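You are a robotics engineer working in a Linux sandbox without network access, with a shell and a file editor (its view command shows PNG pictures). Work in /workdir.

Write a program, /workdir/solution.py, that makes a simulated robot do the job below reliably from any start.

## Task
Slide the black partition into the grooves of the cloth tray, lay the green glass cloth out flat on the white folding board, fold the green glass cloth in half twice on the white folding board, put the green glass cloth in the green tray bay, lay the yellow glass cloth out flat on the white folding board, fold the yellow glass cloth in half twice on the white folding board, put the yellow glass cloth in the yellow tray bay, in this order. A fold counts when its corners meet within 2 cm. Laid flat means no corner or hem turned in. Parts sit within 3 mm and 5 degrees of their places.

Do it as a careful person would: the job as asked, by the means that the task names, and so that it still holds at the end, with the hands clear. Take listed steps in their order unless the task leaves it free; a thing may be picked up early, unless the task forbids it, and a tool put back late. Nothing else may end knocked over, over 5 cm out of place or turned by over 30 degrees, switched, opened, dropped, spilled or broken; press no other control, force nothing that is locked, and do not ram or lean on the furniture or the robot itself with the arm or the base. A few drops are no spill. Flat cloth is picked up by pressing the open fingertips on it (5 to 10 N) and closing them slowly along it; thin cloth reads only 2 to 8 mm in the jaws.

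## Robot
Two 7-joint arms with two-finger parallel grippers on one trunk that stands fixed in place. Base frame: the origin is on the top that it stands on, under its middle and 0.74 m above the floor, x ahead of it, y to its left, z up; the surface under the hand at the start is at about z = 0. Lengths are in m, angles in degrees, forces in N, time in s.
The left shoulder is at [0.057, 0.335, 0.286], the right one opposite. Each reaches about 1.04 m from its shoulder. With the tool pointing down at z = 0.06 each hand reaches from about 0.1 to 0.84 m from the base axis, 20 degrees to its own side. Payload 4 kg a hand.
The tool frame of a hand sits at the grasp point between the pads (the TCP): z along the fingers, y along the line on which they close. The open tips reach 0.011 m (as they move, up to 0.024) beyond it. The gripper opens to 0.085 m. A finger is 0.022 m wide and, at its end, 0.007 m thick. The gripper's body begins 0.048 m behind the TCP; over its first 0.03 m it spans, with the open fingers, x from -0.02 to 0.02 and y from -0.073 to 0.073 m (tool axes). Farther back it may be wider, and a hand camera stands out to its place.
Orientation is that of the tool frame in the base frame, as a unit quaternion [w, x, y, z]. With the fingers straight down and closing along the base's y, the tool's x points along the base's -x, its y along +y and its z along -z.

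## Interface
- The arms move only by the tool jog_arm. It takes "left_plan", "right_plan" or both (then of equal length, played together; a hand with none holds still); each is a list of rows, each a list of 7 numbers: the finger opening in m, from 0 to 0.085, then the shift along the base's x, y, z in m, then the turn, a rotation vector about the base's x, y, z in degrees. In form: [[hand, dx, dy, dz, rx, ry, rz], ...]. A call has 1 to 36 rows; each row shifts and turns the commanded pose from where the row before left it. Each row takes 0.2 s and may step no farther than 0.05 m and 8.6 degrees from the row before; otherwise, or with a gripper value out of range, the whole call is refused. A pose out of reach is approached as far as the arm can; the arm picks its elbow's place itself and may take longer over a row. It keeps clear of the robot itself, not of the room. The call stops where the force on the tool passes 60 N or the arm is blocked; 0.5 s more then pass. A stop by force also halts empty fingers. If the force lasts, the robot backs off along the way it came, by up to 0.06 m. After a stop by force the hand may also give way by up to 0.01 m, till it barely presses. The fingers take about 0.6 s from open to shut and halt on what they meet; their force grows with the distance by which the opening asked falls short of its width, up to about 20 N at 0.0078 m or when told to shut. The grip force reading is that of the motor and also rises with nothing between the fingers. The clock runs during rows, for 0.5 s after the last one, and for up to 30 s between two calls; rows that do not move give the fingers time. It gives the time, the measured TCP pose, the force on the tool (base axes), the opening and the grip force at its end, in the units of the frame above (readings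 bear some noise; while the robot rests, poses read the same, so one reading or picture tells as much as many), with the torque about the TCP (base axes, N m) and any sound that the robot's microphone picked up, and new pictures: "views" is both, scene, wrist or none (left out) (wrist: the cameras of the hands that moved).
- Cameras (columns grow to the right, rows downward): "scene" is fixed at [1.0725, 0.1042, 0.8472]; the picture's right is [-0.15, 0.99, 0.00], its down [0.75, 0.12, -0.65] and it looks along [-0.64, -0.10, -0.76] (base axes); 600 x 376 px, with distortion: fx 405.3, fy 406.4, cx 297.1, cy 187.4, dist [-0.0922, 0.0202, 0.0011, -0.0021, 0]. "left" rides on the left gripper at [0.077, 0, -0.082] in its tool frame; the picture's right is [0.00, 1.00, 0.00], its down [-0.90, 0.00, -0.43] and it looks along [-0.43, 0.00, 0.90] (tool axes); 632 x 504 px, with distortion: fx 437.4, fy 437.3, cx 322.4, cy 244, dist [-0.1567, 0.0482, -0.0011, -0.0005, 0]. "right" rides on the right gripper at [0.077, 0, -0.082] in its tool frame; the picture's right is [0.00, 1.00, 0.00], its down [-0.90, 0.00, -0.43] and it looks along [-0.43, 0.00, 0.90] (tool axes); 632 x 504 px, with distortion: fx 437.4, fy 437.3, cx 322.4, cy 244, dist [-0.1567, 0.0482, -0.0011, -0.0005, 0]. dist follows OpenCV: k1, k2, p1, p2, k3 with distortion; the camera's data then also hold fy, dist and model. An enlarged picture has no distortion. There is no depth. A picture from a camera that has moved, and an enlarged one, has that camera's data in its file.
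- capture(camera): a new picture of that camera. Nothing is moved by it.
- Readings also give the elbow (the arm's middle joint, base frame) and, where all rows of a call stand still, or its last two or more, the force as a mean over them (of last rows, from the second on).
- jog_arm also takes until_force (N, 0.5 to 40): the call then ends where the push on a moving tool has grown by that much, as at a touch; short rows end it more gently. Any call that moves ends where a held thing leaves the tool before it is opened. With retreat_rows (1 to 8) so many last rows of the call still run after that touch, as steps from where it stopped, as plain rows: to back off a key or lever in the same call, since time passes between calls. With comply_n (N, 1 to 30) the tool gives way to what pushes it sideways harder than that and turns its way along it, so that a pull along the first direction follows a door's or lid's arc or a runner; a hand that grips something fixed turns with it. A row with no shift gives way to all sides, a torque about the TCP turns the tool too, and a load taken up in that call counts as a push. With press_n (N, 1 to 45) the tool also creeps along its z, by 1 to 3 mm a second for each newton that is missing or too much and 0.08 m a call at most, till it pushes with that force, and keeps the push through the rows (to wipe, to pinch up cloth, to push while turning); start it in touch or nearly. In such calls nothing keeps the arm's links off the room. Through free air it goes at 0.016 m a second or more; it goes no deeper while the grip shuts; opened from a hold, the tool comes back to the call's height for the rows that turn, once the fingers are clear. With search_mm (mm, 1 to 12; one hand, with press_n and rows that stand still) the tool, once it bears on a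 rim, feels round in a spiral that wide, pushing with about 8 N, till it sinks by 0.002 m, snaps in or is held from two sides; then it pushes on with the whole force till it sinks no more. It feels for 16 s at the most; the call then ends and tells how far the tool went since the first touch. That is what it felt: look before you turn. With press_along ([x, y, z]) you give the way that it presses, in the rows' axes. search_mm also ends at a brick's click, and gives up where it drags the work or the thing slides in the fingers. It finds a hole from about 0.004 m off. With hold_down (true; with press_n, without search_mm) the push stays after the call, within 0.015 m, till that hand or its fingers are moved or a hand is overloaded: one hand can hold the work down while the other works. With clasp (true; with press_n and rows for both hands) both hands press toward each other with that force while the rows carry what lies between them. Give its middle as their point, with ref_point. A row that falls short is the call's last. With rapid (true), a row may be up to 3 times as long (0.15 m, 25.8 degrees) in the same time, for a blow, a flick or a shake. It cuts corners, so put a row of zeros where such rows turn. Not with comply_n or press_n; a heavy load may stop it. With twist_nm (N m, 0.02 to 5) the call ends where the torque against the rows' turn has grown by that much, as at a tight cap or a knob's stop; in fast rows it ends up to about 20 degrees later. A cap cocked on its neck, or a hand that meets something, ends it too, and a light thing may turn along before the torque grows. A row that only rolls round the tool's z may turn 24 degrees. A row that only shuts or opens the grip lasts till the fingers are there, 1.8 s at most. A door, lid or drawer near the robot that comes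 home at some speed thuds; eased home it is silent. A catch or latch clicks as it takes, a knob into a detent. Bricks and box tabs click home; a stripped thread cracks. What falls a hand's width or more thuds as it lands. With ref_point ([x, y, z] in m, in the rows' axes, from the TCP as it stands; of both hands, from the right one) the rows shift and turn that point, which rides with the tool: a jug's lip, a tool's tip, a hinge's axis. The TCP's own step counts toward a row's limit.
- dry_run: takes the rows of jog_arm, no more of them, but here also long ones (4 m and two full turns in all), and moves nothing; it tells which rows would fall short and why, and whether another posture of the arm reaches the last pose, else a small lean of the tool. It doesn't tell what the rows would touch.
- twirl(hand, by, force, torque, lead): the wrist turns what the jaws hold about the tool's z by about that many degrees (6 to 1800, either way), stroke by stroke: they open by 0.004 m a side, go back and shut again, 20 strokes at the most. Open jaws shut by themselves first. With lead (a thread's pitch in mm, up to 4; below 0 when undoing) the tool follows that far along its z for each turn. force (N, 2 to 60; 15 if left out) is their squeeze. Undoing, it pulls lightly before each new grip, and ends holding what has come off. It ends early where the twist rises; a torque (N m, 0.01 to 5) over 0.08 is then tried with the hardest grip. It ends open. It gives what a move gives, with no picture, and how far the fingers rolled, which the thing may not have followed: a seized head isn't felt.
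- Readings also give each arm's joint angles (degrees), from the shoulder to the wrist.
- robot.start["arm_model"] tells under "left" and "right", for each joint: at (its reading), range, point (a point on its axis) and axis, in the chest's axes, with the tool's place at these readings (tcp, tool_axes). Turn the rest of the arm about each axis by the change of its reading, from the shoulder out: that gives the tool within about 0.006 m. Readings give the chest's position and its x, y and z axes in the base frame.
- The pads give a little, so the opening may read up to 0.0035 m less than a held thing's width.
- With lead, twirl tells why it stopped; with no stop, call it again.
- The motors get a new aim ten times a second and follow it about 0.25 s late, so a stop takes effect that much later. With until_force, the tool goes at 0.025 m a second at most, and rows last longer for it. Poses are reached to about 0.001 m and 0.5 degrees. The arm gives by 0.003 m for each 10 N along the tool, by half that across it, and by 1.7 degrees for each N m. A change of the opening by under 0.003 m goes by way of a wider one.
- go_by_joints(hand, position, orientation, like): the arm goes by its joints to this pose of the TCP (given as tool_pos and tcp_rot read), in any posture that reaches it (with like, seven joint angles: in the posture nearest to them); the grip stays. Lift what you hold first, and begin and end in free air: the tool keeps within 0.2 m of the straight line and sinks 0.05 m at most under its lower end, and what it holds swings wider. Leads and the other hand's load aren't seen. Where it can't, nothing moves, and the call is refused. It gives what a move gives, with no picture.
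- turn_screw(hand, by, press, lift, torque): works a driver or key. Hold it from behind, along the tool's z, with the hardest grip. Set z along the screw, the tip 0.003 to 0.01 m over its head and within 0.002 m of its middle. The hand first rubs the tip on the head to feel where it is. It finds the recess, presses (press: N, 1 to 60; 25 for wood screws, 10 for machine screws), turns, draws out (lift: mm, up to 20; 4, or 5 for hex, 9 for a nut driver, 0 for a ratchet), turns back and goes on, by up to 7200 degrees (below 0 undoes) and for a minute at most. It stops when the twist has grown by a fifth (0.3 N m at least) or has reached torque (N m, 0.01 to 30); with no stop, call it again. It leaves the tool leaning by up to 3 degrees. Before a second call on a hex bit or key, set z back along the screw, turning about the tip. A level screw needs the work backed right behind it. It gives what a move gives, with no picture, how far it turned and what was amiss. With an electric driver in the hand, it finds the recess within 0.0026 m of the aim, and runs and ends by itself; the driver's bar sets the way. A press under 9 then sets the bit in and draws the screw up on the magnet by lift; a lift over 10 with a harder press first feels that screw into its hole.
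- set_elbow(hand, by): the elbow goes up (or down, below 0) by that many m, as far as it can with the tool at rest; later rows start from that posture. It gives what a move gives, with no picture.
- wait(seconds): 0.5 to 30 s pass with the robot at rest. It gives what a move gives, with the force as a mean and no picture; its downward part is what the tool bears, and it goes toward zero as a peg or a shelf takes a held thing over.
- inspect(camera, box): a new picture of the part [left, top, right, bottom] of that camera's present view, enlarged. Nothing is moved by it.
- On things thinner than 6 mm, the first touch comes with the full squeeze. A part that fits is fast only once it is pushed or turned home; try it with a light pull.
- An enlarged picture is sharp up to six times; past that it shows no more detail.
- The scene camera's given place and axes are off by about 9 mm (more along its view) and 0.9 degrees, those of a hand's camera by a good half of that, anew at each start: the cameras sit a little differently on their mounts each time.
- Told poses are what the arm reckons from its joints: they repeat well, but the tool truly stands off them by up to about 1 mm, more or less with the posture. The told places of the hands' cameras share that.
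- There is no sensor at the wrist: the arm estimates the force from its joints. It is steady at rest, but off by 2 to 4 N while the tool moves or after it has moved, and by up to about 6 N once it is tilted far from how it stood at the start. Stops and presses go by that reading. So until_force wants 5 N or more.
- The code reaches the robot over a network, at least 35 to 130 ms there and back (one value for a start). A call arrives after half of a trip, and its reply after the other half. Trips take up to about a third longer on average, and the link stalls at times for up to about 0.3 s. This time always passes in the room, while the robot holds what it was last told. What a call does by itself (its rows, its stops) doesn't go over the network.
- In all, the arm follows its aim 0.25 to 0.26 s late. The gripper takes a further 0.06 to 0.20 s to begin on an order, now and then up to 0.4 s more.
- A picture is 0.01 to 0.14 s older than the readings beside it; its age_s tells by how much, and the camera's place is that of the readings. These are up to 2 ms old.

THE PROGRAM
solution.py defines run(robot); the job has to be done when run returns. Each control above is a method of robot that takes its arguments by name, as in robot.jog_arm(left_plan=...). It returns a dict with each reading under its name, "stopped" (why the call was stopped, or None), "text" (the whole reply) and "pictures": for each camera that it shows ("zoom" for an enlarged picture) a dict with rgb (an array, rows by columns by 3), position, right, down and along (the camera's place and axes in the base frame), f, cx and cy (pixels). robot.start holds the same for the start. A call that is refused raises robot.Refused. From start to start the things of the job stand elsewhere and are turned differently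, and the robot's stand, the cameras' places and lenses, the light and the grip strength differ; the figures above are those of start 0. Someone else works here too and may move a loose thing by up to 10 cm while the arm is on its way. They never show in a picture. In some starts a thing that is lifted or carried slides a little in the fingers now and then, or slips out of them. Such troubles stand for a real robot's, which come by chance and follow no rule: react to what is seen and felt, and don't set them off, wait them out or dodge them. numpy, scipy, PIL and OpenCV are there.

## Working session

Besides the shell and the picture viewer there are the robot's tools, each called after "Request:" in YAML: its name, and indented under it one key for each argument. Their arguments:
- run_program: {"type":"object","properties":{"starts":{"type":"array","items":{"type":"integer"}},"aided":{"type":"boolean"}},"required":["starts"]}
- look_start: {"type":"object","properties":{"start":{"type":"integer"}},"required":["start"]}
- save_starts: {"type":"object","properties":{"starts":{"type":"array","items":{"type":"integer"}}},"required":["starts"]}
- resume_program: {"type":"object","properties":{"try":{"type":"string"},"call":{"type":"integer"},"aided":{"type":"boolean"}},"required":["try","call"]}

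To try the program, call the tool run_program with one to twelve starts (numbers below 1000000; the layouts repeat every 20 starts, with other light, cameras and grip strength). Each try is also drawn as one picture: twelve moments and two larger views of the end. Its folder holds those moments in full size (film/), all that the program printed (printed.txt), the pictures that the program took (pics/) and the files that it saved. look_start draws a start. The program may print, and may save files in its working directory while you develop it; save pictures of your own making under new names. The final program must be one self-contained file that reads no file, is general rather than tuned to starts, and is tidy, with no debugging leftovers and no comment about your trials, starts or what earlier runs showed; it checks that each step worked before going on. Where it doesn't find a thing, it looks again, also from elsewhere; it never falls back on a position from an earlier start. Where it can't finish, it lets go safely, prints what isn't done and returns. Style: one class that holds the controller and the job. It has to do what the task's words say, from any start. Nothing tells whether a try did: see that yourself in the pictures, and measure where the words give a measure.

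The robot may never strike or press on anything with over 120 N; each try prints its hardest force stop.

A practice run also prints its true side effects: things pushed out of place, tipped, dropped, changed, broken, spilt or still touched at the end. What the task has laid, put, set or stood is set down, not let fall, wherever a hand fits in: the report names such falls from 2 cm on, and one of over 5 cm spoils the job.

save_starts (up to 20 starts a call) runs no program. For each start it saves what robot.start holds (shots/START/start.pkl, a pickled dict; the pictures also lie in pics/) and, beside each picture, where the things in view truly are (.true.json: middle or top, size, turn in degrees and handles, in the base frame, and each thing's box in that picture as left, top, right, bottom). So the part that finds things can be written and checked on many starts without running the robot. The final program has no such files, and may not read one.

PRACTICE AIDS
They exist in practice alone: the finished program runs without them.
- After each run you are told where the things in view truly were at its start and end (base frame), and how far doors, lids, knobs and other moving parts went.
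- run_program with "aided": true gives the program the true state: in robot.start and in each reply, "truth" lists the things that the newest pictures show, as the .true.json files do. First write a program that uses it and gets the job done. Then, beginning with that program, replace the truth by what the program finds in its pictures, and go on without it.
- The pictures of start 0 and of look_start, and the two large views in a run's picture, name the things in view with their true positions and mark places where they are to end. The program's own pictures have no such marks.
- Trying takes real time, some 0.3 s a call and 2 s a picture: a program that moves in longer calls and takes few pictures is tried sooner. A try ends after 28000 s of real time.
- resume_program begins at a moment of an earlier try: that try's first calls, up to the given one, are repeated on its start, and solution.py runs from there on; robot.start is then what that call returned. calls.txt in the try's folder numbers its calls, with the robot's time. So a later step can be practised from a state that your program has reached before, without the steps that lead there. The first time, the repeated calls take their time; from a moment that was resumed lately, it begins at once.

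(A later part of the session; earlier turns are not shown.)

```bash
cd /workdir/dev; wc -l p*.py hooks.py; cat p0_head.py p1_motion.py
```

```text
  106 p0_head.py
  130 p1_motion.py
  265 p2_see.py
  186 p3_part.py
  134 p4_clothsee.py
  120 p5_clothmove.py
  171 p6_flat.py
   62 p7_fold.py
   31 p8_job.py
   18 pick.py
   30 pinches.py
   92 hooks.py
 1345 total
"""Fits the partition into the cloth tray, then lays out, folds and stores two glass cloths."""
import itertools
from types import SimpleNamespace

import cv2
import numpy as np
from scipy.ndimage import gaussian_filter1d, minimum_filter1d
from scipy.optimize import least_squares
from scipy.spatial.transform import Rotation

HANDS = ("left", "right")
SIDE = {"left": 1, "right": -1}
OTHER = {"left": "right", "right": "left"}
UP = np.array([0.0, 0.0, 1.0])
FINGERS_DOWN = Rotation.from_quat([0, 1, 0, 0])

OPEN = 0.085                                  # widest opening of the jaws
CAMERA = np.array([0.077, 0.0, -0.082])       # a hand's camera in its tool frame
WRIST = 0.3095                                # from the wrist's centre to the TCP
REACH = (0.275, 0.705)                        # nearest and farthest that the wrist is sent from its shoulder
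YAW_RANGE = (-5.0, 275.0)                     # turns that suit the left wrist; mirrored for the right
GIVE = 0.0003                                 # m for each N along the tool

BOARD = (0.346, 0.356, 0.005)                 # size along its x and y, height of its top
TRAY = (0.38, 0.2, 0.036)
TRAY_FLOOR, TRAY_WALL = 0.004, 0.004
BAY_OFFSET = 0.094                            # from the grooves to the middle of a bay
LABEL = (0.16, 0.17)                          # the coloured floor of a bay
PARTITION = (0.003, 0.19, 0.06)
STAND = (0.03, 0.04)
CLOTH = 0.274                                 # side of a cloth
BITE = 0.052                                  # opening from which cloth is pinched up
TABLE = (0.05, 0.85, -0.6, 0.75)              # where things are looked for: x from, to, y from, to


class ClothJob:
    """The two-arm controller, its picture processing and the job."""

    def __init__(self, robot):
        self.robot = robot
        self.now = robot.start
        self.grip = {h: float(np.clip(self.now[h + "_opening"], 0, OPEN)) for h in HANDS}
        self.pressed = {h: 0.0 for h in HANDS}
        self.load = {h: None for h in HANDS}
        self.mount = {camera: np.zeros(6) for camera in (*HANDS, "scene")}
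        self.shoulder = {h: np.add(self.now["chest position"], robot.start["arm_model"][h]["point"][1]) for h in HANDS}
        self.board = self.tray = self.stand = self.edge = None

    # ---------------------------------------------------------------- geometry

    @staticmethod
    def unit(v):
        return np.asarray(v, float) / max(np.linalg.norm(v), 1e-9)

    @staticmethod
    def way(degrees):
        """Level unit vector with this heading."""
        return np.array([np.cos(np.radians(degrees)), np.sin(np.radians(degrees))])

    @staticmethod
    def heading(v):
        return float(np.degrees(np.arctan2(v[1], v[0])))

    @staticmethod
    def wrap(degrees, period=360.0):
        return (degrees + period / 2) % period - period / 2

    @classmethod
    def at(cls, frame, x, y, z=None):
        """Base position of a point given in a level frame (x, y, heading)."""
        xy = np.array(frame[:2]) + x * cls.way(frame[2]) + y * cls.way(frame[2] + 90)
        return xy if z is None else np.append(xy, z)

    @classmethod
    def rectangle(cls, frame, size, z=None):
        """The corners, counterclockwise, of a level rectangle round a frame."""
        return np.array([cls.at(frame, sx * size[0] / 2, sy * size[1] / 2, z) for sx, sy in ((1, -1), (1, 1), (-1, 1), (-1, -1))])

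    @classmethod
    def within(cls, frame, points):
        """Level base positions expressed in a frame (x, y, heading)."""
        d = np.asarray(points)[..., :2] - frame[:2]
        return np.stack([d @ cls.way(frame[2]), d @ cls.way(frame[2] + 90)], -1)

    @staticmethod
    def pose(position, yaw, lean=(0.0, 0.0)):
        """A tool pose: position, turn about the vertical, and the degrees by which the fingers lean to x and y."""
        return np.array([*position, yaw, *lean], float)

    @staticmethod
    def attitude(pose):
        lean = Rotation.from_rotvec([pose[5], -pose[4], 0], degrees=True)
        return lean * Rotation.from_euler("z", pose[3], degrees=True) * FINGERS_DOWN

    @classmethod
    def as_pose(cls, position, attitude, rough_yaw):
        along = attitude.apply(UP)
        lean = cls.unit(along[:2]) * np.degrees(np.arctan2(np.hypot(*along[:2]), -along[2]))
        upright = Rotation.from_rotvec([lean[1], -lean[0], 0], degrees=True).inv() * attitude
        return cls.pose(position, rough_yaw + cls.wrap(cls.heading(upright.apply([-1, 0, 0])) - rough_yaw), lean)

    @staticmethod
    def tip_length(opening):
        """How far the fingertips reach beyond the TCP."""
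        return 0.0248 - 1.9 * opening ** 2

    # ---------------------------------------------------------------- moving

    def where(self, hand):
        """The measured pose, its yaw unwound by the reading of the last joint."""
        w, x, y, z = self.now[hand + "_tcp_rot"]
        rough = SIDE[hand] * (135 - self.now[hand + "_joint angles"][6])
        return self.as_pose(self.now[hand + "_tool_pos"], Rotation.from_quat([x, y, z, w]), rough)

    def force(self, hand):
        return np.array(self.now[hand + "_ft_force"], float)

    def holds(self, hand):
        return self.grip[hand] == 0 and self.now[hand + "_opening"] > 0.0014

    def is_at(self, hand, pose):
        now = self.where(hand)
        return np.linalg.norm(now[:3] - pose[:3]) < 0.008 and (self.attitude(now) * self.attitude(pose).inv()).magnitude() < 0.08

    def yaws(self, hand, yaw, period=180.0):
        """The yaws that this wrist can take and that equal this one but for whole periods."""
        options = self.wrap(yaw, period) + period * np.arange(-3, 4)
        return [y for y in options if YAW_RANGE[0] <= SIDE[hand] * y <= YAW_RANGE[1]]

    def stretch(self, hand, pose):
        """Distance from the shoulder to the wrist at this pose."""
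        return np.linalg.norm(pose[:3] - WRIST * self.attitude(pose).apply(UP) - self.shoulder[hand])

    def in_reach(self, hand, pose, way=None):
        """This pose, leaned (in line with the shoulder, or along a given line) as far as the reach demands."""
        outward = self.unit(pose[:2] - self.shoulder[hand][:2])
        way = outward if way is None else way * np.sign(way @ outward + 1e-9)
        pose = pose.copy()
        while self.stretch(hand, pose) > REACH[1] and np.hypot(*pose[4:]) < 50:
            pose[4:] += way
        while self.stretch(hand, pose) < REACH[0] and np.hypot(*pose[4:]) < 30:
            pose[4:] -= way
        return pose

    def tips(self, hand):
        """Where the fingertips are."""
        pose = self.where(hand)
        return pose[:3] + self.tip_length(self.grip[hand]) * self.attitude(pose).apply(UP)

    def by_tips(self, hand, tips, yaw, lean=(0.0, 0.0), way=None):
        """The pose, in reach, that brings the lowest edge of the fingertips to this place."""
        length = self.tip_length(self.grip[hand])
        pose = self.in_reach(hand, self.pose(tips + length * UP, yaw, lean), way)
        across, _, along = self.attitude(pose).as_matrix().T
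        pose[:3] = tips - length * along + 0.01 * abs(across[2]) * UP
        return pose

    def jog(self, plans, **options):
        """Plays rows of any number; tells whether all of them ran."""
        for first in range(0, len(next(iter(plans.values()))), 36):
            rows = {h + "_plan": np.array(plan[first:first + 36], float).tolist() for h, plan in plans.items()}
            self.now = self.robot.jog_arm(**rows, **options)
            if self.now["stopped"]:
                return False
        return True

    def move(self, routes, step=0.045, turn=8.0, rest=0, **options):
        """Takes one or both hands through their lists of poses, in step with each other; tells whether they got there."""
        last = {h: self.where(h) for h in routes}
        for h in routes:
            last[h][:3] += GIVE * self.pressed[h] * self.attitude(last[h]).apply(UP)
            self.pressed[h] = 0.0
        plans = {h: [] for h in routes}
        for goals in zip(*routes.values()):
            legs = {h: goal - last[h] for h, goal in zip(routes, goals)}
            count = max(max(np.linalg.norm(d[:3]) / step, (abs(d[3]) + np.hypot(*d[4:])) / turn) for d in legs.values())
            count = max(1, int(np.ceil(count)))
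            for h, leg in legs.items():
                for _ in range(count):
                    goal = last[h] + leg / count
                    roll = (self.attitude(goal) * self.attitude(last[h]).inv()).as_rotvec(degrees=True)
                    plans[h].append([self.grip[h], *leg[:3] / count, *roll])
                    last[h] = goal
        for h in routes:
            plans[h] += [[self.grip[h]] + [0] * 6] * rest
        return self.jog(plans, **options) and all(self.is_at(h, route[-1]) for h, route in routes.items())

    def travel(self, goals, height=0.16, rest=1):
        """Brings empty hands to these poses, clear of all that is on the table; an idle hand goes aside meanwhile."""
        idle = [h for h in HANDS if h not in goals and not self.load[h]]
        goals = {**{h: self.rest_pose(h) for h in idle if not self.is_at(h, self.rest_pose(h))}, **goals}
        routes = {}
        for h, goal in goals.items():
            rise, over = self.where(h), goal.copy()
            rise[2], over[2] = max(rise[2], height), max(over[2], height)
            routes[h] = [self.in_reach(h, rise), self.in_reach(h, over), goal]
        for k in (2, 0):
            if all(np.allclose(r[k], r[1] if k else self.where(h), atol=1e-3) for h, r in routes.items()):
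                routes = {h: r[:k] + r[k + 1:] for h, r in routes.items()}
        arrived = (not routes or self.move(routes, step=0.07, turn=15.0, rest=rest, rapid=True)
                   or self.move({h: [goal] for h, goal in goals.items()}, rest=rest))
        for h in idle:
            self.straighten(h)
        return arrived

    def park(self):
        self.travel({}, rest=0)

    def rest_pose(self, hand):
        return self.pose((0.36, SIDE[hand] * 0.42, 0.26), SIDE[hand] * 90)

    def straighten(self, hand):
        """Puts a resting arm right if its elbow has swung inward or sunk."""
        pose, elbow = self.rest_pose(hand), self.now[hand + "_elbow"]
        if SIDE[hand] * elbow[1] > 0.27 and elbow[2] > 0.58 and self.is_at(hand, pose):
            return
        x, y, z, w = self.attitude(pose).as_quat()
        like = [-45, 15, -45, 112, 12, 60, 80]
        try:
            self.now = self.robot.go_by_joints(hand=hand, position=pose[:3].tolist(), orientation=[w, x, y, z], like=like)
        except self.robot.Refused:
            self.now = self.robot.set_elbow(hand=hand, by=0.2)

    def set_grip(self, hands, opening, rows=2):
        for h in hands:
            self.grip[h] = opening
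        self.jog({h: [[opening] + [0] * 6] * rows for h in hands})

    def lift(self, hands, by, step=0.025, **options):
        return self.move({h: [self.where(h) + [0, 0, by, 0, 0, 0]] for h in hands}, step=step, **options)

    def let_go(self, hands, opening):
        self.set_grip(hands, opening)
        self.load.update({h: None for h in hands})
        self.lift(hands, 0.07)
```

```bash
cd /workdir/dev; cat p2_see.py p3_part.py
```

```text
    # ---------------------------------------------------------------- pictures

    @staticmethod
    def axes(pic):
        return np.stack([pic["right"], pic["down"], pic["along"]], 1)

    @classmethod
    def remounted(cls, pic, error):
        """The picture with its told place and axes corrected by the error of the camera's mount."""
        u, _, v = np.linalg.svd(pic["told"][1])
        axes = u @ v @ Rotation.from_rotvec(error[3:]).as_matrix()
        return dict(pic, position=pic["told"][0] + u @ v @ error[:3], right=axes[:, 0], down=axes[:, 1], along=axes[:, 2])

    def calibrated(self, pic, camera):
        pic = {"fy": pic["f"], "dist": np.zeros(5), **pic, "camera": camera, "told": (pic["position"], self.axes(pic)),
               "opening": self.now.get(camera + "_opening")}
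        return self.remounted(pic, self.mount[camera])

    def picture(self, camera):
        return self.calibrated(self.robot.capture(camera=camera)["pictures"][camera], camera)

    def close_up(self, frame, size):
        """An enlarged picture, by the scene camera, of a level rectangle."""
        whole = self.calibrated(self.robot.start["pictures"]["scene"], "scene")
        pixels = np.clip(self.project(whole, self.rectangle(frame, size, 0.0)), 0, whole["rgb"].shape[1::-1])
        box = [int(v) for v in (*pixels.min(0), *pixels.max(0))]
        return self.calibrated(self.robot.inspect(camera="scene", box=box)["pictures"]["zoom"], "scene")

    def view_pose(self, hand, target, height, yaw, slant=15.0):
        """Where the hand has to be for its camera, at this height, to see the target slanting down."""
        camera = np.append(target[:2] - self.way(yaw) * height * np.tan(np.radians(slant)), height)
        upright = self.pose((0, 0, 0), yaw)
        return self.in_reach(hand, self.pose(camera - self.attitude(upright).apply(CAMERA), yaw))

    def view(self, hand, target, height, yaw, slant=15.0):
        self.grip[hand] = OPEN
        self.travel({hand: self.view_pose(hand, target, height, yaw, slant)}, rest=2)
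        return self.picture(hand)

    def survey(self):
        """Pictures of the table: by the scene camera, then by the hands' cameras from several places."""
        self.park()
        yield self.picture("scene")
        for hand, spots in (("left", ((0.5, 0.15), (0.5, 0.42), (0.3, 0.2))), ("right", ((0.5, -0.2), (0.3, -0.2)))):
            for spot in spots:
                yield self.view(hand, np.array(spot), 0.44, SIDE[hand] * 90)

    def search(self, finder, name):
        for pic in self.survey():
            found = finder(pic)
            if found is not None:
                return found
        raise RuntimeError("the %s was not found" % name)

    @classmethod
    def project(cls, pic, points):
        local = (np.asarray(points, float) - pic["position"]) @ cls.axes(pic)
        x, y = np.moveaxis(local[..., :2] / np.maximum(local[..., 2:], 1e-6), -1, 0)
        k1, k2, p1, p2, k3 = pic["dist"]
        r2 = np.minimum(x * x + y * y, 2.0)
        gain = 1 + r2 * (k1 + r2 * (k2 + r2 * k3))
        u = x * gain + 2 * p1 * x * y + p2 * (r2 + 2 * x * x)
        v = y * gain + p1 * (r2 + 2 * y * y) + 2 * p2 * x * y
        return np.stack([pic["cx"] + pic["f"] * u, pic["cy"] + pic["fy"] * v], -1).astype(np.float32)

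    @staticmethod
    def unhidden(pic, pixels):
        """Which pixels lie in the picture and are not covered by the camera's own fingers."""
        u, v = pixels[..., 0], pixels[..., 1]
        rows, columns = pic["rgb"].shape[:2]
        inside = (u > 2) & (u < columns - 3) & (v > 2) & (v < rows - 3)
        if pic["camera"] == "scene":
            return inside
        beyond_tips = v < pic["cy"] + (0.12 if pic["opening"] > 0.08 else 0.03) * pic["f"]
        return inside & (beyond_tips | (np.abs(u - pic["cx"]) < (3.9 * pic["opening"] - 0.06) * pic["f"]))

    @classmethod
    def top_view(cls, pic, box, z, cell):
        """The picture as a map of the level z (rows along x, columns along y), and which cells it shows."""
        x, y = np.meshgrid(np.arange(box[0], box[1], cell), np.arange(box[2], box[3], cell), indexing="ij")
        pixels = cls.project(pic, np.stack([x, y, np.full_like(x, z)], -1))
        return cv2.remap(pic["rgb"], pixels, None, cv2.INTER_LINEAR).astype(np.float32), cls.unhidden(pic, pixels)

    @staticmethod
    def coloured(image, colour):
        """Mask of the green or the yellow parts of an image."""
        red, green, blue = np.moveaxis(np.log(cv2.GaussianBlur(image, (0, 0), 0.8) + 8), -1, 0)
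        tint = green - (red + blue) / 2
        if colour == "green":
            return (tint > 0.11) & (green > red + 0.07) & (green > blue - 0.03) & (green > 3.6)
        return (tint > 0.14) & (red > blue + 0.55) & (red > green - 0.03) & (red > 3.9)

    @classmethod
    def rectangles(cls, mask, box, cell, clean):
        """For each patch of a map: its frame (y along the longer side), length, width and how well it fills them."""
        mask = cv2.morphologyEx(mask.astype(np.uint8), cv2.MORPH_OPEN, np.ones((int(clean / cell) | 1,) * 2))
        for contour in cv2.findContours(mask, cv2.RETR_EXTERNAL, cv2.CHAIN_APPROX_SIMPLE)[0]:
            corners = cv2.boxPoints(cv2.minAreaRect(contour))[:, ::-1] * cell + [box[0], box[2]]
            short, long = sorted((corners[1] - corners[0], corners[2] - corners[1]), key=np.linalg.norm)
            length, width = np.linalg.norm(long), np.linalg.norm(short)
            frame = np.array([*corners.mean(0), cls.wrap(cls.heading(long) - 90, 180)])
            yield frame, length, width, cv2.contourArea(contour) * cell ** 2 / max(length * width, 1e-9)

    def spot_board(self, pic):
        image, shown = self.top_view(pic, TABLE, BOARD[2], 0.004)
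        white = image.min(2) * shown
        for share in (0.7, 0.8, 0.6):
            for frame, length, width, fill in self.rectangles(white > share * np.percentile(white, 96), TABLE, 0.004, 0.06):
                if 0.32 < width and length < 0.39 and fill > 0.85:
                    return np.array([*frame[:2], self.wrap(frame[2], 90)])
        return None

    def spot_tray(self, pic):
        """The tray's frame; its x points to the green bay."""
        image, shown = self.top_view(pic, TABLE, TRAY_FLOOR, 0.003)
        labels = [[frame for frame, length, width, fill in self.rectangles(self.coloured(image, c) & shown, TABLE, 0.003, 0.009)
                   if 0.1 < width and length < 0.19 and fill > 0.82] for c in ("green", "yellow")]
        for green in labels[0]:
            for yellow in labels[1]:
                apart = green[:2] - yellow[:2]
                if abs(np.linalg.norm(apart) - 2 * BAY_OFFSET) < 0.03:
                    return np.array([*(green[:2] + yellow[:2]) / 2, self.heading(apart)])
        return None

    def spot_partition(self, pic, z=PARTITION[2] / 2):
        image, shown = self.top_view(pic, TABLE, z, 0.002)
        red, blue = image[..., 0], image[..., 2]
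        table = shown & (blue > 1.2 * red)
        if not table.any():
            return None
        dark = shown & (blue < 0.62 * np.median(blue[table])) & (blue < 1.25 * red + 2) & (blue > 0.6 * image[..., 1])
        dark = cv2.morphologyEx(dark.astype(np.uint8), cv2.MORPH_CLOSE, np.ones((3, 3)))
        found = [(abs(length - PARTITION[1]), tuple(frame)) for frame, length, width, fill in self.rectangles(dark, TABLE, 0.002, 0.006)
                 if 0.16 < length < 0.27 and width < 0.11 and fill > 0.5]
        return np.array(min(found)[1]) if found else None

    # ---------------------------------------------------------------- fitting outlines

    @staticmethod
    def contrast(pic, kind):
        """An image in which a thing of this kind is brighter than what surrounds it."""
        red, green, blue = np.moveaxis(pic["rgb"].astype(np.float32), -1, 0)
        return {"white": red, "label": green - np.minimum(red, blue), "black": -100 * np.log(blue + 30)}[kind]

    @classmethod
    def outer_edges(cls, pic, frame, size, kind):
        """The outline of a box on the table; each edge is (one end, other end, way out, kind of contrast)."""
        edges = []
        for k in range(4):
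            out = np.append(cls.way(frame[2] + 90 * k), 0)
            top, foot = cls.rectangle(frame, size, size[2]), cls.rectangle(frame, size, 0.0)
            corners = foot if size[2] > 0.01 and (pic["position"] - top[k]) @ out > 0 else top
            edges.append((corners[k], corners[(k + 1) % 4], out, kind))
        return edges

    @classmethod
    def label_edges(cls, pic, tray, size=LABEL):
        return [edge for side in (1, -1) for edge in
                cls.outer_edges(pic, (*cls.at(tray, side * BAY_OFFSET, 0), tray[2]), (*size, TRAY_FLOOR), "label")]

    @classmethod
    def edge_rays(cls, pic, edge, span):
        """Rays (in the camera's axes) to where the picture shows this edge, at most span from where it should be."""
        a, b, out, kind = edge
        spots = a + np.linspace(0.06, 0.94, 25)[:, None] * (b - a)
        offsets = np.arange(-span, span + 1e-9, 0.00025)
        pixels = cls.project(pic, spots[:, None] + offsets[:, None] * out)
        profile = cv2.remap(cls.contrast(pic, kind), pixels, None, cv2.INTER_LINEAR)
        slope = -4 * np.gradient(cv2.GaussianBlur(profile, (0, 0), 2.5, sigmaY=0.01), axis=1)
        shown = cls.unhidden(pic, pixels)
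        peak, row = (slope * shown).argmax(1), np.arange(len(spots))
        k = np.clip(peak, 4, len(offsets) - 5)
        good = (k == peak) & (slope[row, k] > 5) & shown[row, k - 4] & shown[row, k + 4]
        before, top, after = (slope[row, k + d] for d in (-1, 0, 1))
        found = offsets[k] + 0.000125 * (before - after) / np.minimum(before - 2 * top + after, -1e-9)
        return ((spots + found[:, None] * out)[good] - pic["position"]) @ cls.axes(pic)

    @classmethod
    def fit(cls, model, guess, spread, spans):
        """Fits numbers so that the edges lie on the pictures; model(numbers) lists (picture, edges).

        Gives the numbers and the share of the expected edge points that agree with them."""
        numbers = guess = np.array(guess, float)

        def misses(x):
            rows = []
            for (pic, edges), found in zip(model(x), rays):
                for (a, b, _, _), ray in zip(edges, found):
                    normal = cls.unit(np.cross(a - pic["position"], b - a))
                    rows.append(ray @ cls.axes(pic).T @ normal / 0.0004)
            return np.concatenate(rows + [2 * (x - guess) / spread])

        for span in spans:
            rays = [[cls.edge_rays(pic, edge, span) for edge in edges] for pic, edges in model(numbers)]
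            result = least_squares(misses, numbers, x_scale=spread, loss="cauchy" if span < 0.01 else "soft_l1", max_nfev=25)
            numbers = result.x
        expected = sum(cls.unhidden(pic, cls.project(pic, a + np.linspace(0.06, 0.94, 25)[:, None] * (b - a))).sum()
                       for pic, edges in model(numbers) for a, b, _, _ in edges)
        return numbers, np.sum(np.abs(result.fun[:-len(guess)]) < 3) / max(expected, 20)

    def fit_tray(self, pic, guess):
        """The tray's frame, if the picture shows it near this guess."""
        frame, share = self.fit(lambda x: [(pic, self.label_edges(pic, x) + self.outer_edges(pic, x, TRAY, "white"))],
                                guess, np.array([0.05, 0.05, 10]), (0.012, 0.005, 0.002))
        return frame if share > 0.35 else None

    def follow_tray(self):
        """Checks with the scene camera that the tray is where it was measured, and finds it anew if it is not."""
        frame = self.fit_tray(self.close_up(self.tray, (0.5, 0.3)), self.tray)
        if frame is None:
            guess = self.spot_tray(self.picture("scene"))
            guess = self.search(self.spot_tray, "cloth tray") if guess is None else guess
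            frame = self.fit_tray(self.close_up(guess, (0.5, 0.3)), guess)
            frame = guess if frame is None else frame
        if np.linalg.norm(frame[:2] - self.tray[:2]) > 0.004 or abs(frame[2] - self.tray[2]) > 1.5:
            self.tray = frame

    def table_edge(self, pic):
        """The board's x at which the table ends; None where the picture shows no end within reach."""
        xs = np.arange(BOARD[0] / 2 + 0.012, BOARD[0] / 2 + 0.12, 0.001)
        pixels = self.project(pic, [[self.at(self.board, x, y, 0.0) for x in xs] for y in np.linspace(-0.14, 0.14, 29)])
        strip = np.log(cv2.remap(pic["rgb"], pixels, None, cv2.INTER_LINEAR) + 8.0)
        hue = np.ma.median(np.ma.array(strip[..., 2] - strip[..., 0], mask=~self.unhidden(pic, pixels)), axis=0)
        change = np.ma.filled(np.abs(hue[6:] - hue[:-6]), 0)
        return xs[change.argmax() + 3] if change.max() > 0.2 else None

    def calibrate(self):
        """Finds the board, the tray and the table's far edge, and from several views the errors of the camera mounts."""
        board, tray = self.search(self.spot_board, "folding board"), self.search(self.spot_tray, "cloth tray")
        of_board = [self.view(hand, self.at(board, x, SIDE[hand] * y), height, SIDE[hand] * yaw) for hand in ("right", "left")
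                    for x, y, height, yaw in ((-0.02, 0.1, 0.4, 90), (-0.04, -0.02, 0.36, 10), (-0.07, 0.16, 0.27, 10),
                                              (-0.12, 0.13, 0.26, 180), (-0.12, -0.05, 0.3, 180))]
        of_tray = [self.view("left", self.at(tray, x, y), height, yaw, 13)
                   for x, y, height, yaw in ((0.06, 0.04, 0.3, 180), (-0.04, -0.04, 0.3, 180), (0, 0.02, 0.4, 90))]

        def by_hands(x):
            seen = [self.remounted(p, x[:6] if p["camera"] == "left" else x[6:12]) for p in of_board + of_tray]
            return ([(p, self.outer_edges(p, x[12:15], (*x[18:20], BOARD[2]), "white")) for p in seen[:len(of_board)]]
                    + [(p, self.label_edges(p, x[15:18], x[20:22])) for p in seen[len(of_board):]])

        def by_scene(x):
            p = self.remounted(overview, x)
            return [(p, self.outer_edges(p, self.board, BOARD, "white") + self.label_edges(p, self.tray)
                     + self.outer_edges(p, self.tray, TRAY, "white"))]

        guess = [*np.zeros(12), *self.refine(board, of_board[:1], self.spot_board),
                 *self.refine(tray, of_tray[-1:], self.spot_tray), *BOARD[:2], *LABEL]
        spread = np.array(([0.004] * 3 + [0.008] * 3) * 2 + [0.05, 0.05, 10] * 2 + [0.003] * 4)
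        x, share = self.fit(by_hands, guess, spread, (0.02, 0.01, 0.004, 0.002))
        if share < 0.5:
            return False
        self.mount["left"], self.mount["right"], self.board, self.tray = x[:6], x[6:12], x[12:15], x[15:18]
        self.edge = self.table_edge(self.remounted(of_board[0], self.mount["right"]))
        self.park()
        overview = self.close_up((*(self.board[:2] * 0.62 + self.tray[:2] * 0.38), self.board[2]), (0.46, 0.7))
        spotted = self.spot_board(self.remounted(overview, np.zeros(6)))
        shift = np.zeros(2) if spotted is None else self.board[:2] - spotted[:2]
        guess = np.append(np.append(shift, 0) @ overview["told"][1], np.zeros(3))
        self.mount["scene"], share = self.fit(by_scene, guess, np.full(6, 0.02), (0.012, 0.006, 0.003))
        return share > 0.35

    @staticmethod
    def refine(frame, pictures, finder):
        return next((found for found in map(finder, pictures) if found is not None), frame)

    # ---------------------------------------------------------------- the partition

    @classmethod
    def plate_edges(cls, pic, centre, turn):
        """The partition's outline as this picture shows it; turn gives its axes (thickness, length, height)."""
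        normal, along, up = turn.as_matrix().T
        facing = np.sign((pic["position"] - centre) @ normal) * normal * PARTITION[0] / 2
        edges = []
        for out, reach, run in ((up, 2, along), (-up, 2, along), (along, 1, up), (-along, 1, up)):
            middle = centre + out * PARTITION[reach] / 2
            middle = middle - facing * np.sign((pic["position"] - middle) @ out)
            half = run * PARTITION[3 - reach] / 2
            edges.append((middle - half, middle + half, out, "black"))
        return edges

    def fit_plate(self, pictures, frame, z, standing):
        """The partition near this frame and height: its frame, how far it is tilted from lying flat, and how well it fits."""
        def model(x):
            turn = Rotation.from_euler("yxz", [x[4], x[5], x[2]], degrees=True)
            return [(pic, self.plate_edges(pic, x[[0, 1, 3]], turn)) for pic in pictures]

        spread = np.array([0.03, 0.03, 10, *((1e-5, 1e-3, 1e-3) if standing else (0.01, 20, 5))])
        x, share = self.fit(model, [*frame, z, 0 if standing else 90, 0], spread, (0.02, 0.008, 0.003))
        return SimpleNamespace(frame=x[:3], tilt=np.hypot(x[4] - 90, x[5]), standing=standing, share=share)

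    def face_views(self, frame):
        """Two pictures of the partition's face."""
        yaw = min(self.yaws("left", frame[2]), key=lambda y: abs(y - 170))
        return [self.view("left", self.at(frame, 0, y), 0.26, yaw, slant) for y, slant in ((0.03, 28), (-0.03, 20))]

    def find_partition(self):
        """The partition, standing or lying."""
        def measure(pic):
            guess = self.spot_partition(pic)
            if guess is None:
                return None
            views, plates = self.face_views(guess), []
            for z, standing in ((PARTITION[2] / 2, True), (0.008, False)):
                plates.append(self.fit_plate(views, self.refine(guess, views, lambda p: self.spot_partition(p, z)), z, standing))
            best = max(plates, key=lambda plate: plate.share + 0.1 * plate.standing)
            return best if best.share > 0.5 else None

        beside_board = self.at(self.board, -BOARD[0] / 2 - 0.04, 0)
        return measure(self.view("left", beside_board, 0.36, 180, 20)) or self.search(measure, "partition")

    def still_stands(self, pic, frame):
        """Whether the picture shows the partition's top edge where it was measured."""
        across = np.linspace(-0.004, 0.004, 17)
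        strip = [[self.at(frame, x, y, PARTITION[2]) for x in across] for y in np.linspace(-0.05, 0.05, 60)]
        profile = np.median(cv2.remap(pic["rgb"].astype(np.float32), self.project(pic, strip), None, cv2.INTER_LINEAR), axis=0)
        return np.abs(profile[3:] - profile[:-3]).sum(1).max() > 14

    def walls_round(self, frame):
        """The height of the tray's walls if this place lies within them."""
        return TRAY[2] if np.all(np.abs(self.within(self.tray, frame)) < np.array(TRAY[:2]) / 2) else 0.0

    def close_on_plate(self, centre):
        """Shuts the left hand on the partition's top edge and notes how it sits in the tool frame."""
        self.set_grip(["left"], 0.0, 4)
        tool = self.where("left")
        self.load["left"] = SimpleNamespace(cloth=False, centre=self.attitude(tool).inv().apply(centre - tool[:3]) * [1, 0, 1],
                                            turn=FINGERS_DOWN.inv() * Rotation.from_euler("z", -90, degrees=True))
        return self.holds("left")

    def take_standing(self, frame):
        """Draws the standing partition up out of its stand."""
        yaw = min(self.yaws("left", frame[2] + 90), key=lambda y: abs(y - 90))
        self.grip["left"] = 0.05
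        return (self.travel({"left": self.pose(self.at(frame, 0.03, 0, 0.12), yaw)}, rest=2)
                and self.still_stands(self.picture("left"), frame)
                and self.move({"left": [self.pose(self.at(frame, 0, 0, 0.092), yaw)]}, rest=1)
                and self.move({"left": [self.pose(self.at(frame, 0, 0, 0.053), yaw)]}, until_force=8)
                and self.close_on_plate(self.at(frame, 0, 0, PARTITION[2] / 2))
                and self.lift(["left"], 0.032 + self.walls_round(frame), step=0.012))

    def take_lying(self, plate):
        """Picks the lying partition up by its long edges and hands it to the left hand; a tilted one is first laid flat."""
        yaw = min(self.yaws("right", plate.frame[2] + 90), key=lambda y: abs(y + 90))
        place, self.grip["right"] = plate.frame[:2] - 0.06 * self.way(yaw), 0.074
        if not self.travel({"right": self.by_tips("right", np.append(place, 0.04 + self.walls_round(plate.frame)), yaw)}):
            return False
        self.lift(["right"], -self.tips("right")[2] - 0.005, step=0.005, until_force=6)
        self.lift(["right"], 0.0035 - GIVE * min(self.force("right")[2], 0))
        self.set_grip(["right"], 0.0, 3)
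        self.load["right"] = SimpleNamespace(cloth=False)
        if not (0.04 < self.now["right_opening"] < 0.064 and self.lift(["right"], 0.025 + self.walls_round(plate.frame), step=0.012)):
            return False
        if plate.tilt > 8 or self.now["right_opening"] < 0.055:
            self.move({"right": [self.pose(self.at(self.board, 0, 0.06, self.where("right")[2]), self.board[2] - 90)]}, step=0.03)
            return False
        centre, sideways = self.at(self.board, 0, 0, 0.065), self.way(self.board[2] + 90)
        giving, taking = self.pose(centre, self.board[2], 45 * sideways), self.pose(centre, self.board[2] + 180, -45 * sideways)
        giving[:3] -= self.attitude(giving).apply([-0.06, 0, self.tip_length(PARTITION[2]) - PARTITION[0] / 2])
        self.grip["left"] = 0.04
        if not (self.move({"right": [giving]}, step=0.03) and self.travel({"left": self.backed(taking, 0.075)})
                and self.holds("right") and self.move({"left": [self.backed(taking, 0.023)]}, until_force=10)
                and self.close_on_plate(centre)):
            return False
        self.set_grip(["right"], OPEN)
        self.load["right"] = None
        self.move({"right": [self.backed(giving, 0.06)]}, step=0.02)
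        self.park()
        return self.move({"left": [self.pose(centre + 0.025 * UP, self.board[2] + 180)]}, step=0.02)

    def backed(self, pose, by):
        """This pose, drawn back along the fingers."""
        return pose - np.append(by * self.attitude(pose).apply(UP), np.zeros(3))

    def check_hold(self):
        """Shows the held partition to the right camera and notes how it sits in the fingers now."""
        hold = self.load["left"]
        if not self.move({"left": [self.pose(self.at(self.board, 0.0, 0.03, 0.095), self.board[2] + 90)]}, step=0.035):
            return False
        tool, attitude = self.where("left"), self.attitude(self.where("left"))
        centre, turn = tool[:3] + attitude.apply(hold.centre), attitude * hold.turn
        self.grip["right"] = OPEN
        watch = self.pose((0, 0, 0), self.board[2] - 5, 28 * self.way(self.board[2]))
        watch[:3] = self.at(self.board, -0.26, 0.0, 0.25) - self.attitude(watch).apply(CAMERA)
        self.travel({"right": watch}, rest=2)
        pic = self.picture("right")
        self.park()

        def slid(x):
            along, up = turn.apply([0, 1, 0]), attitude.apply(-UP)
            return centre + x[0] * along + x[1] * up, turn * Rotation.from_euler("x", x[2], degrees=True)

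        x, share = self.fit(lambda x: [(pic, self.plate_edges(pic, *slid(x)))], np.zeros(3),
                            np.array([0.02, 0.02, 15]), (0.02, 0.008, 0.003))
        if share > 0.4 and (np.hypot(*x[:2]) > 0.002 or abs(x[2]) > 1):
            hold.centre, hold.turn = attitude.inv().apply(slid(x)[0] - tool[:3]), attitude.inv() * slid(x)[1]
        return self.holds("left")

    def over_grooves(self, bottom, shift=0.0):
        """The pose of the left hand that holds the partition in line with the grooves, its lower edge at this height."""
        frame, hold = np.array([*self.tray[:2], self.wrap(self.tray[2], 180)]), self.load["left"]
        attitude = Rotation.from_euler("z", frame[2], degrees=True) * hold.turn.inv()
        return self.as_pose(self.at(frame, 0, shift, bottom + PARTITION[2] / 2) - attitude.apply(hold.centre), attitude, 90)

    def slide_in(self, shift):
        """Lowers the held partition into the grooves; tells whether it went home."""
        self.follow_tray()
        self.lift(["left"], 0.02)
        if not self.move({"left": [self.over_grooves(TRAY[2] + 0.015)]}, step=0.035, rest=2):
            return False
        tray = self.fit_tray(self.picture("left"), self.tray)
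        if tray is None:
            return False
        if np.linalg.norm(tray[:2] - self.tray[:2]) > 0.0015 or abs(tray[2] - self.tray[2]) > 0.6:
            self.tray = tray
        self.move({"left": [self.over_grooves(TRAY[2] + 0.004, shift)]}, step=0.02, rest=1)
        self.move({"left": [self.over_grooves(TRAY_FLOOR - 0.003, shift)]}, step=0.005, until_force=10)
        short = self.where("left")[2] - self.over_grooves(TRAY_FLOOR)[2]
        if short > 0.008 and self.holds("left"):
            self.lift(["left"], TRAY[2] + 0.02 - short, step=0.015)
        return short <= 0.008

    def in_grooves(self, plate):
        return (plate.standing and plate.share > 0.3 and np.linalg.norm(plate.frame[:2] - self.tray[:2]) < 0.004
                and abs(self.wrap(plate.frame[2] - self.tray[2], 180)) < 3)

    def fit_partition(self):
        """One go at bringing the partition from wherever it is into the grooves; tells whether it is seen sitting there."""
        plate = self.find_partition()
        if self.in_grooves(plate):
            return True
        if self.stand is None:
            self.stand = plate.frame
        if not (self.take_standing(plate.frame) if plate.standing else self.take_lying(plate)):
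            return False
        for shift in (0.0, 0.0015, -0.0015, 0.0):
            if not self.check_hold():
                break
            if self.slide_in(shift):
                self.let_go(["left"], 0.03)
                return self.in_grooves(self.fit_plate(self.face_views(self.tray), self.tray, TRAY_FLOOR + PARTITION[2] / 2, True))
        return False

    def set_plate_down(self, hand):
        """Lowers the partition, if this hand still has it, onto the board and lets go."""
        if self.holds(hand):
            here = self.where(hand)
            self.move({hand: [self.pose(self.at(self.board, 0, 0.03, max(here[2], 0.06)), here[3])]}, step=0.03)
            self.lift([hand], -self.where(hand)[2], step=0.005, until_force=6)
            self.lift([hand], 0.001)
        self.let_go([hand], min(self.now[hand + "_opening"] + 0.025, OPEN))
```

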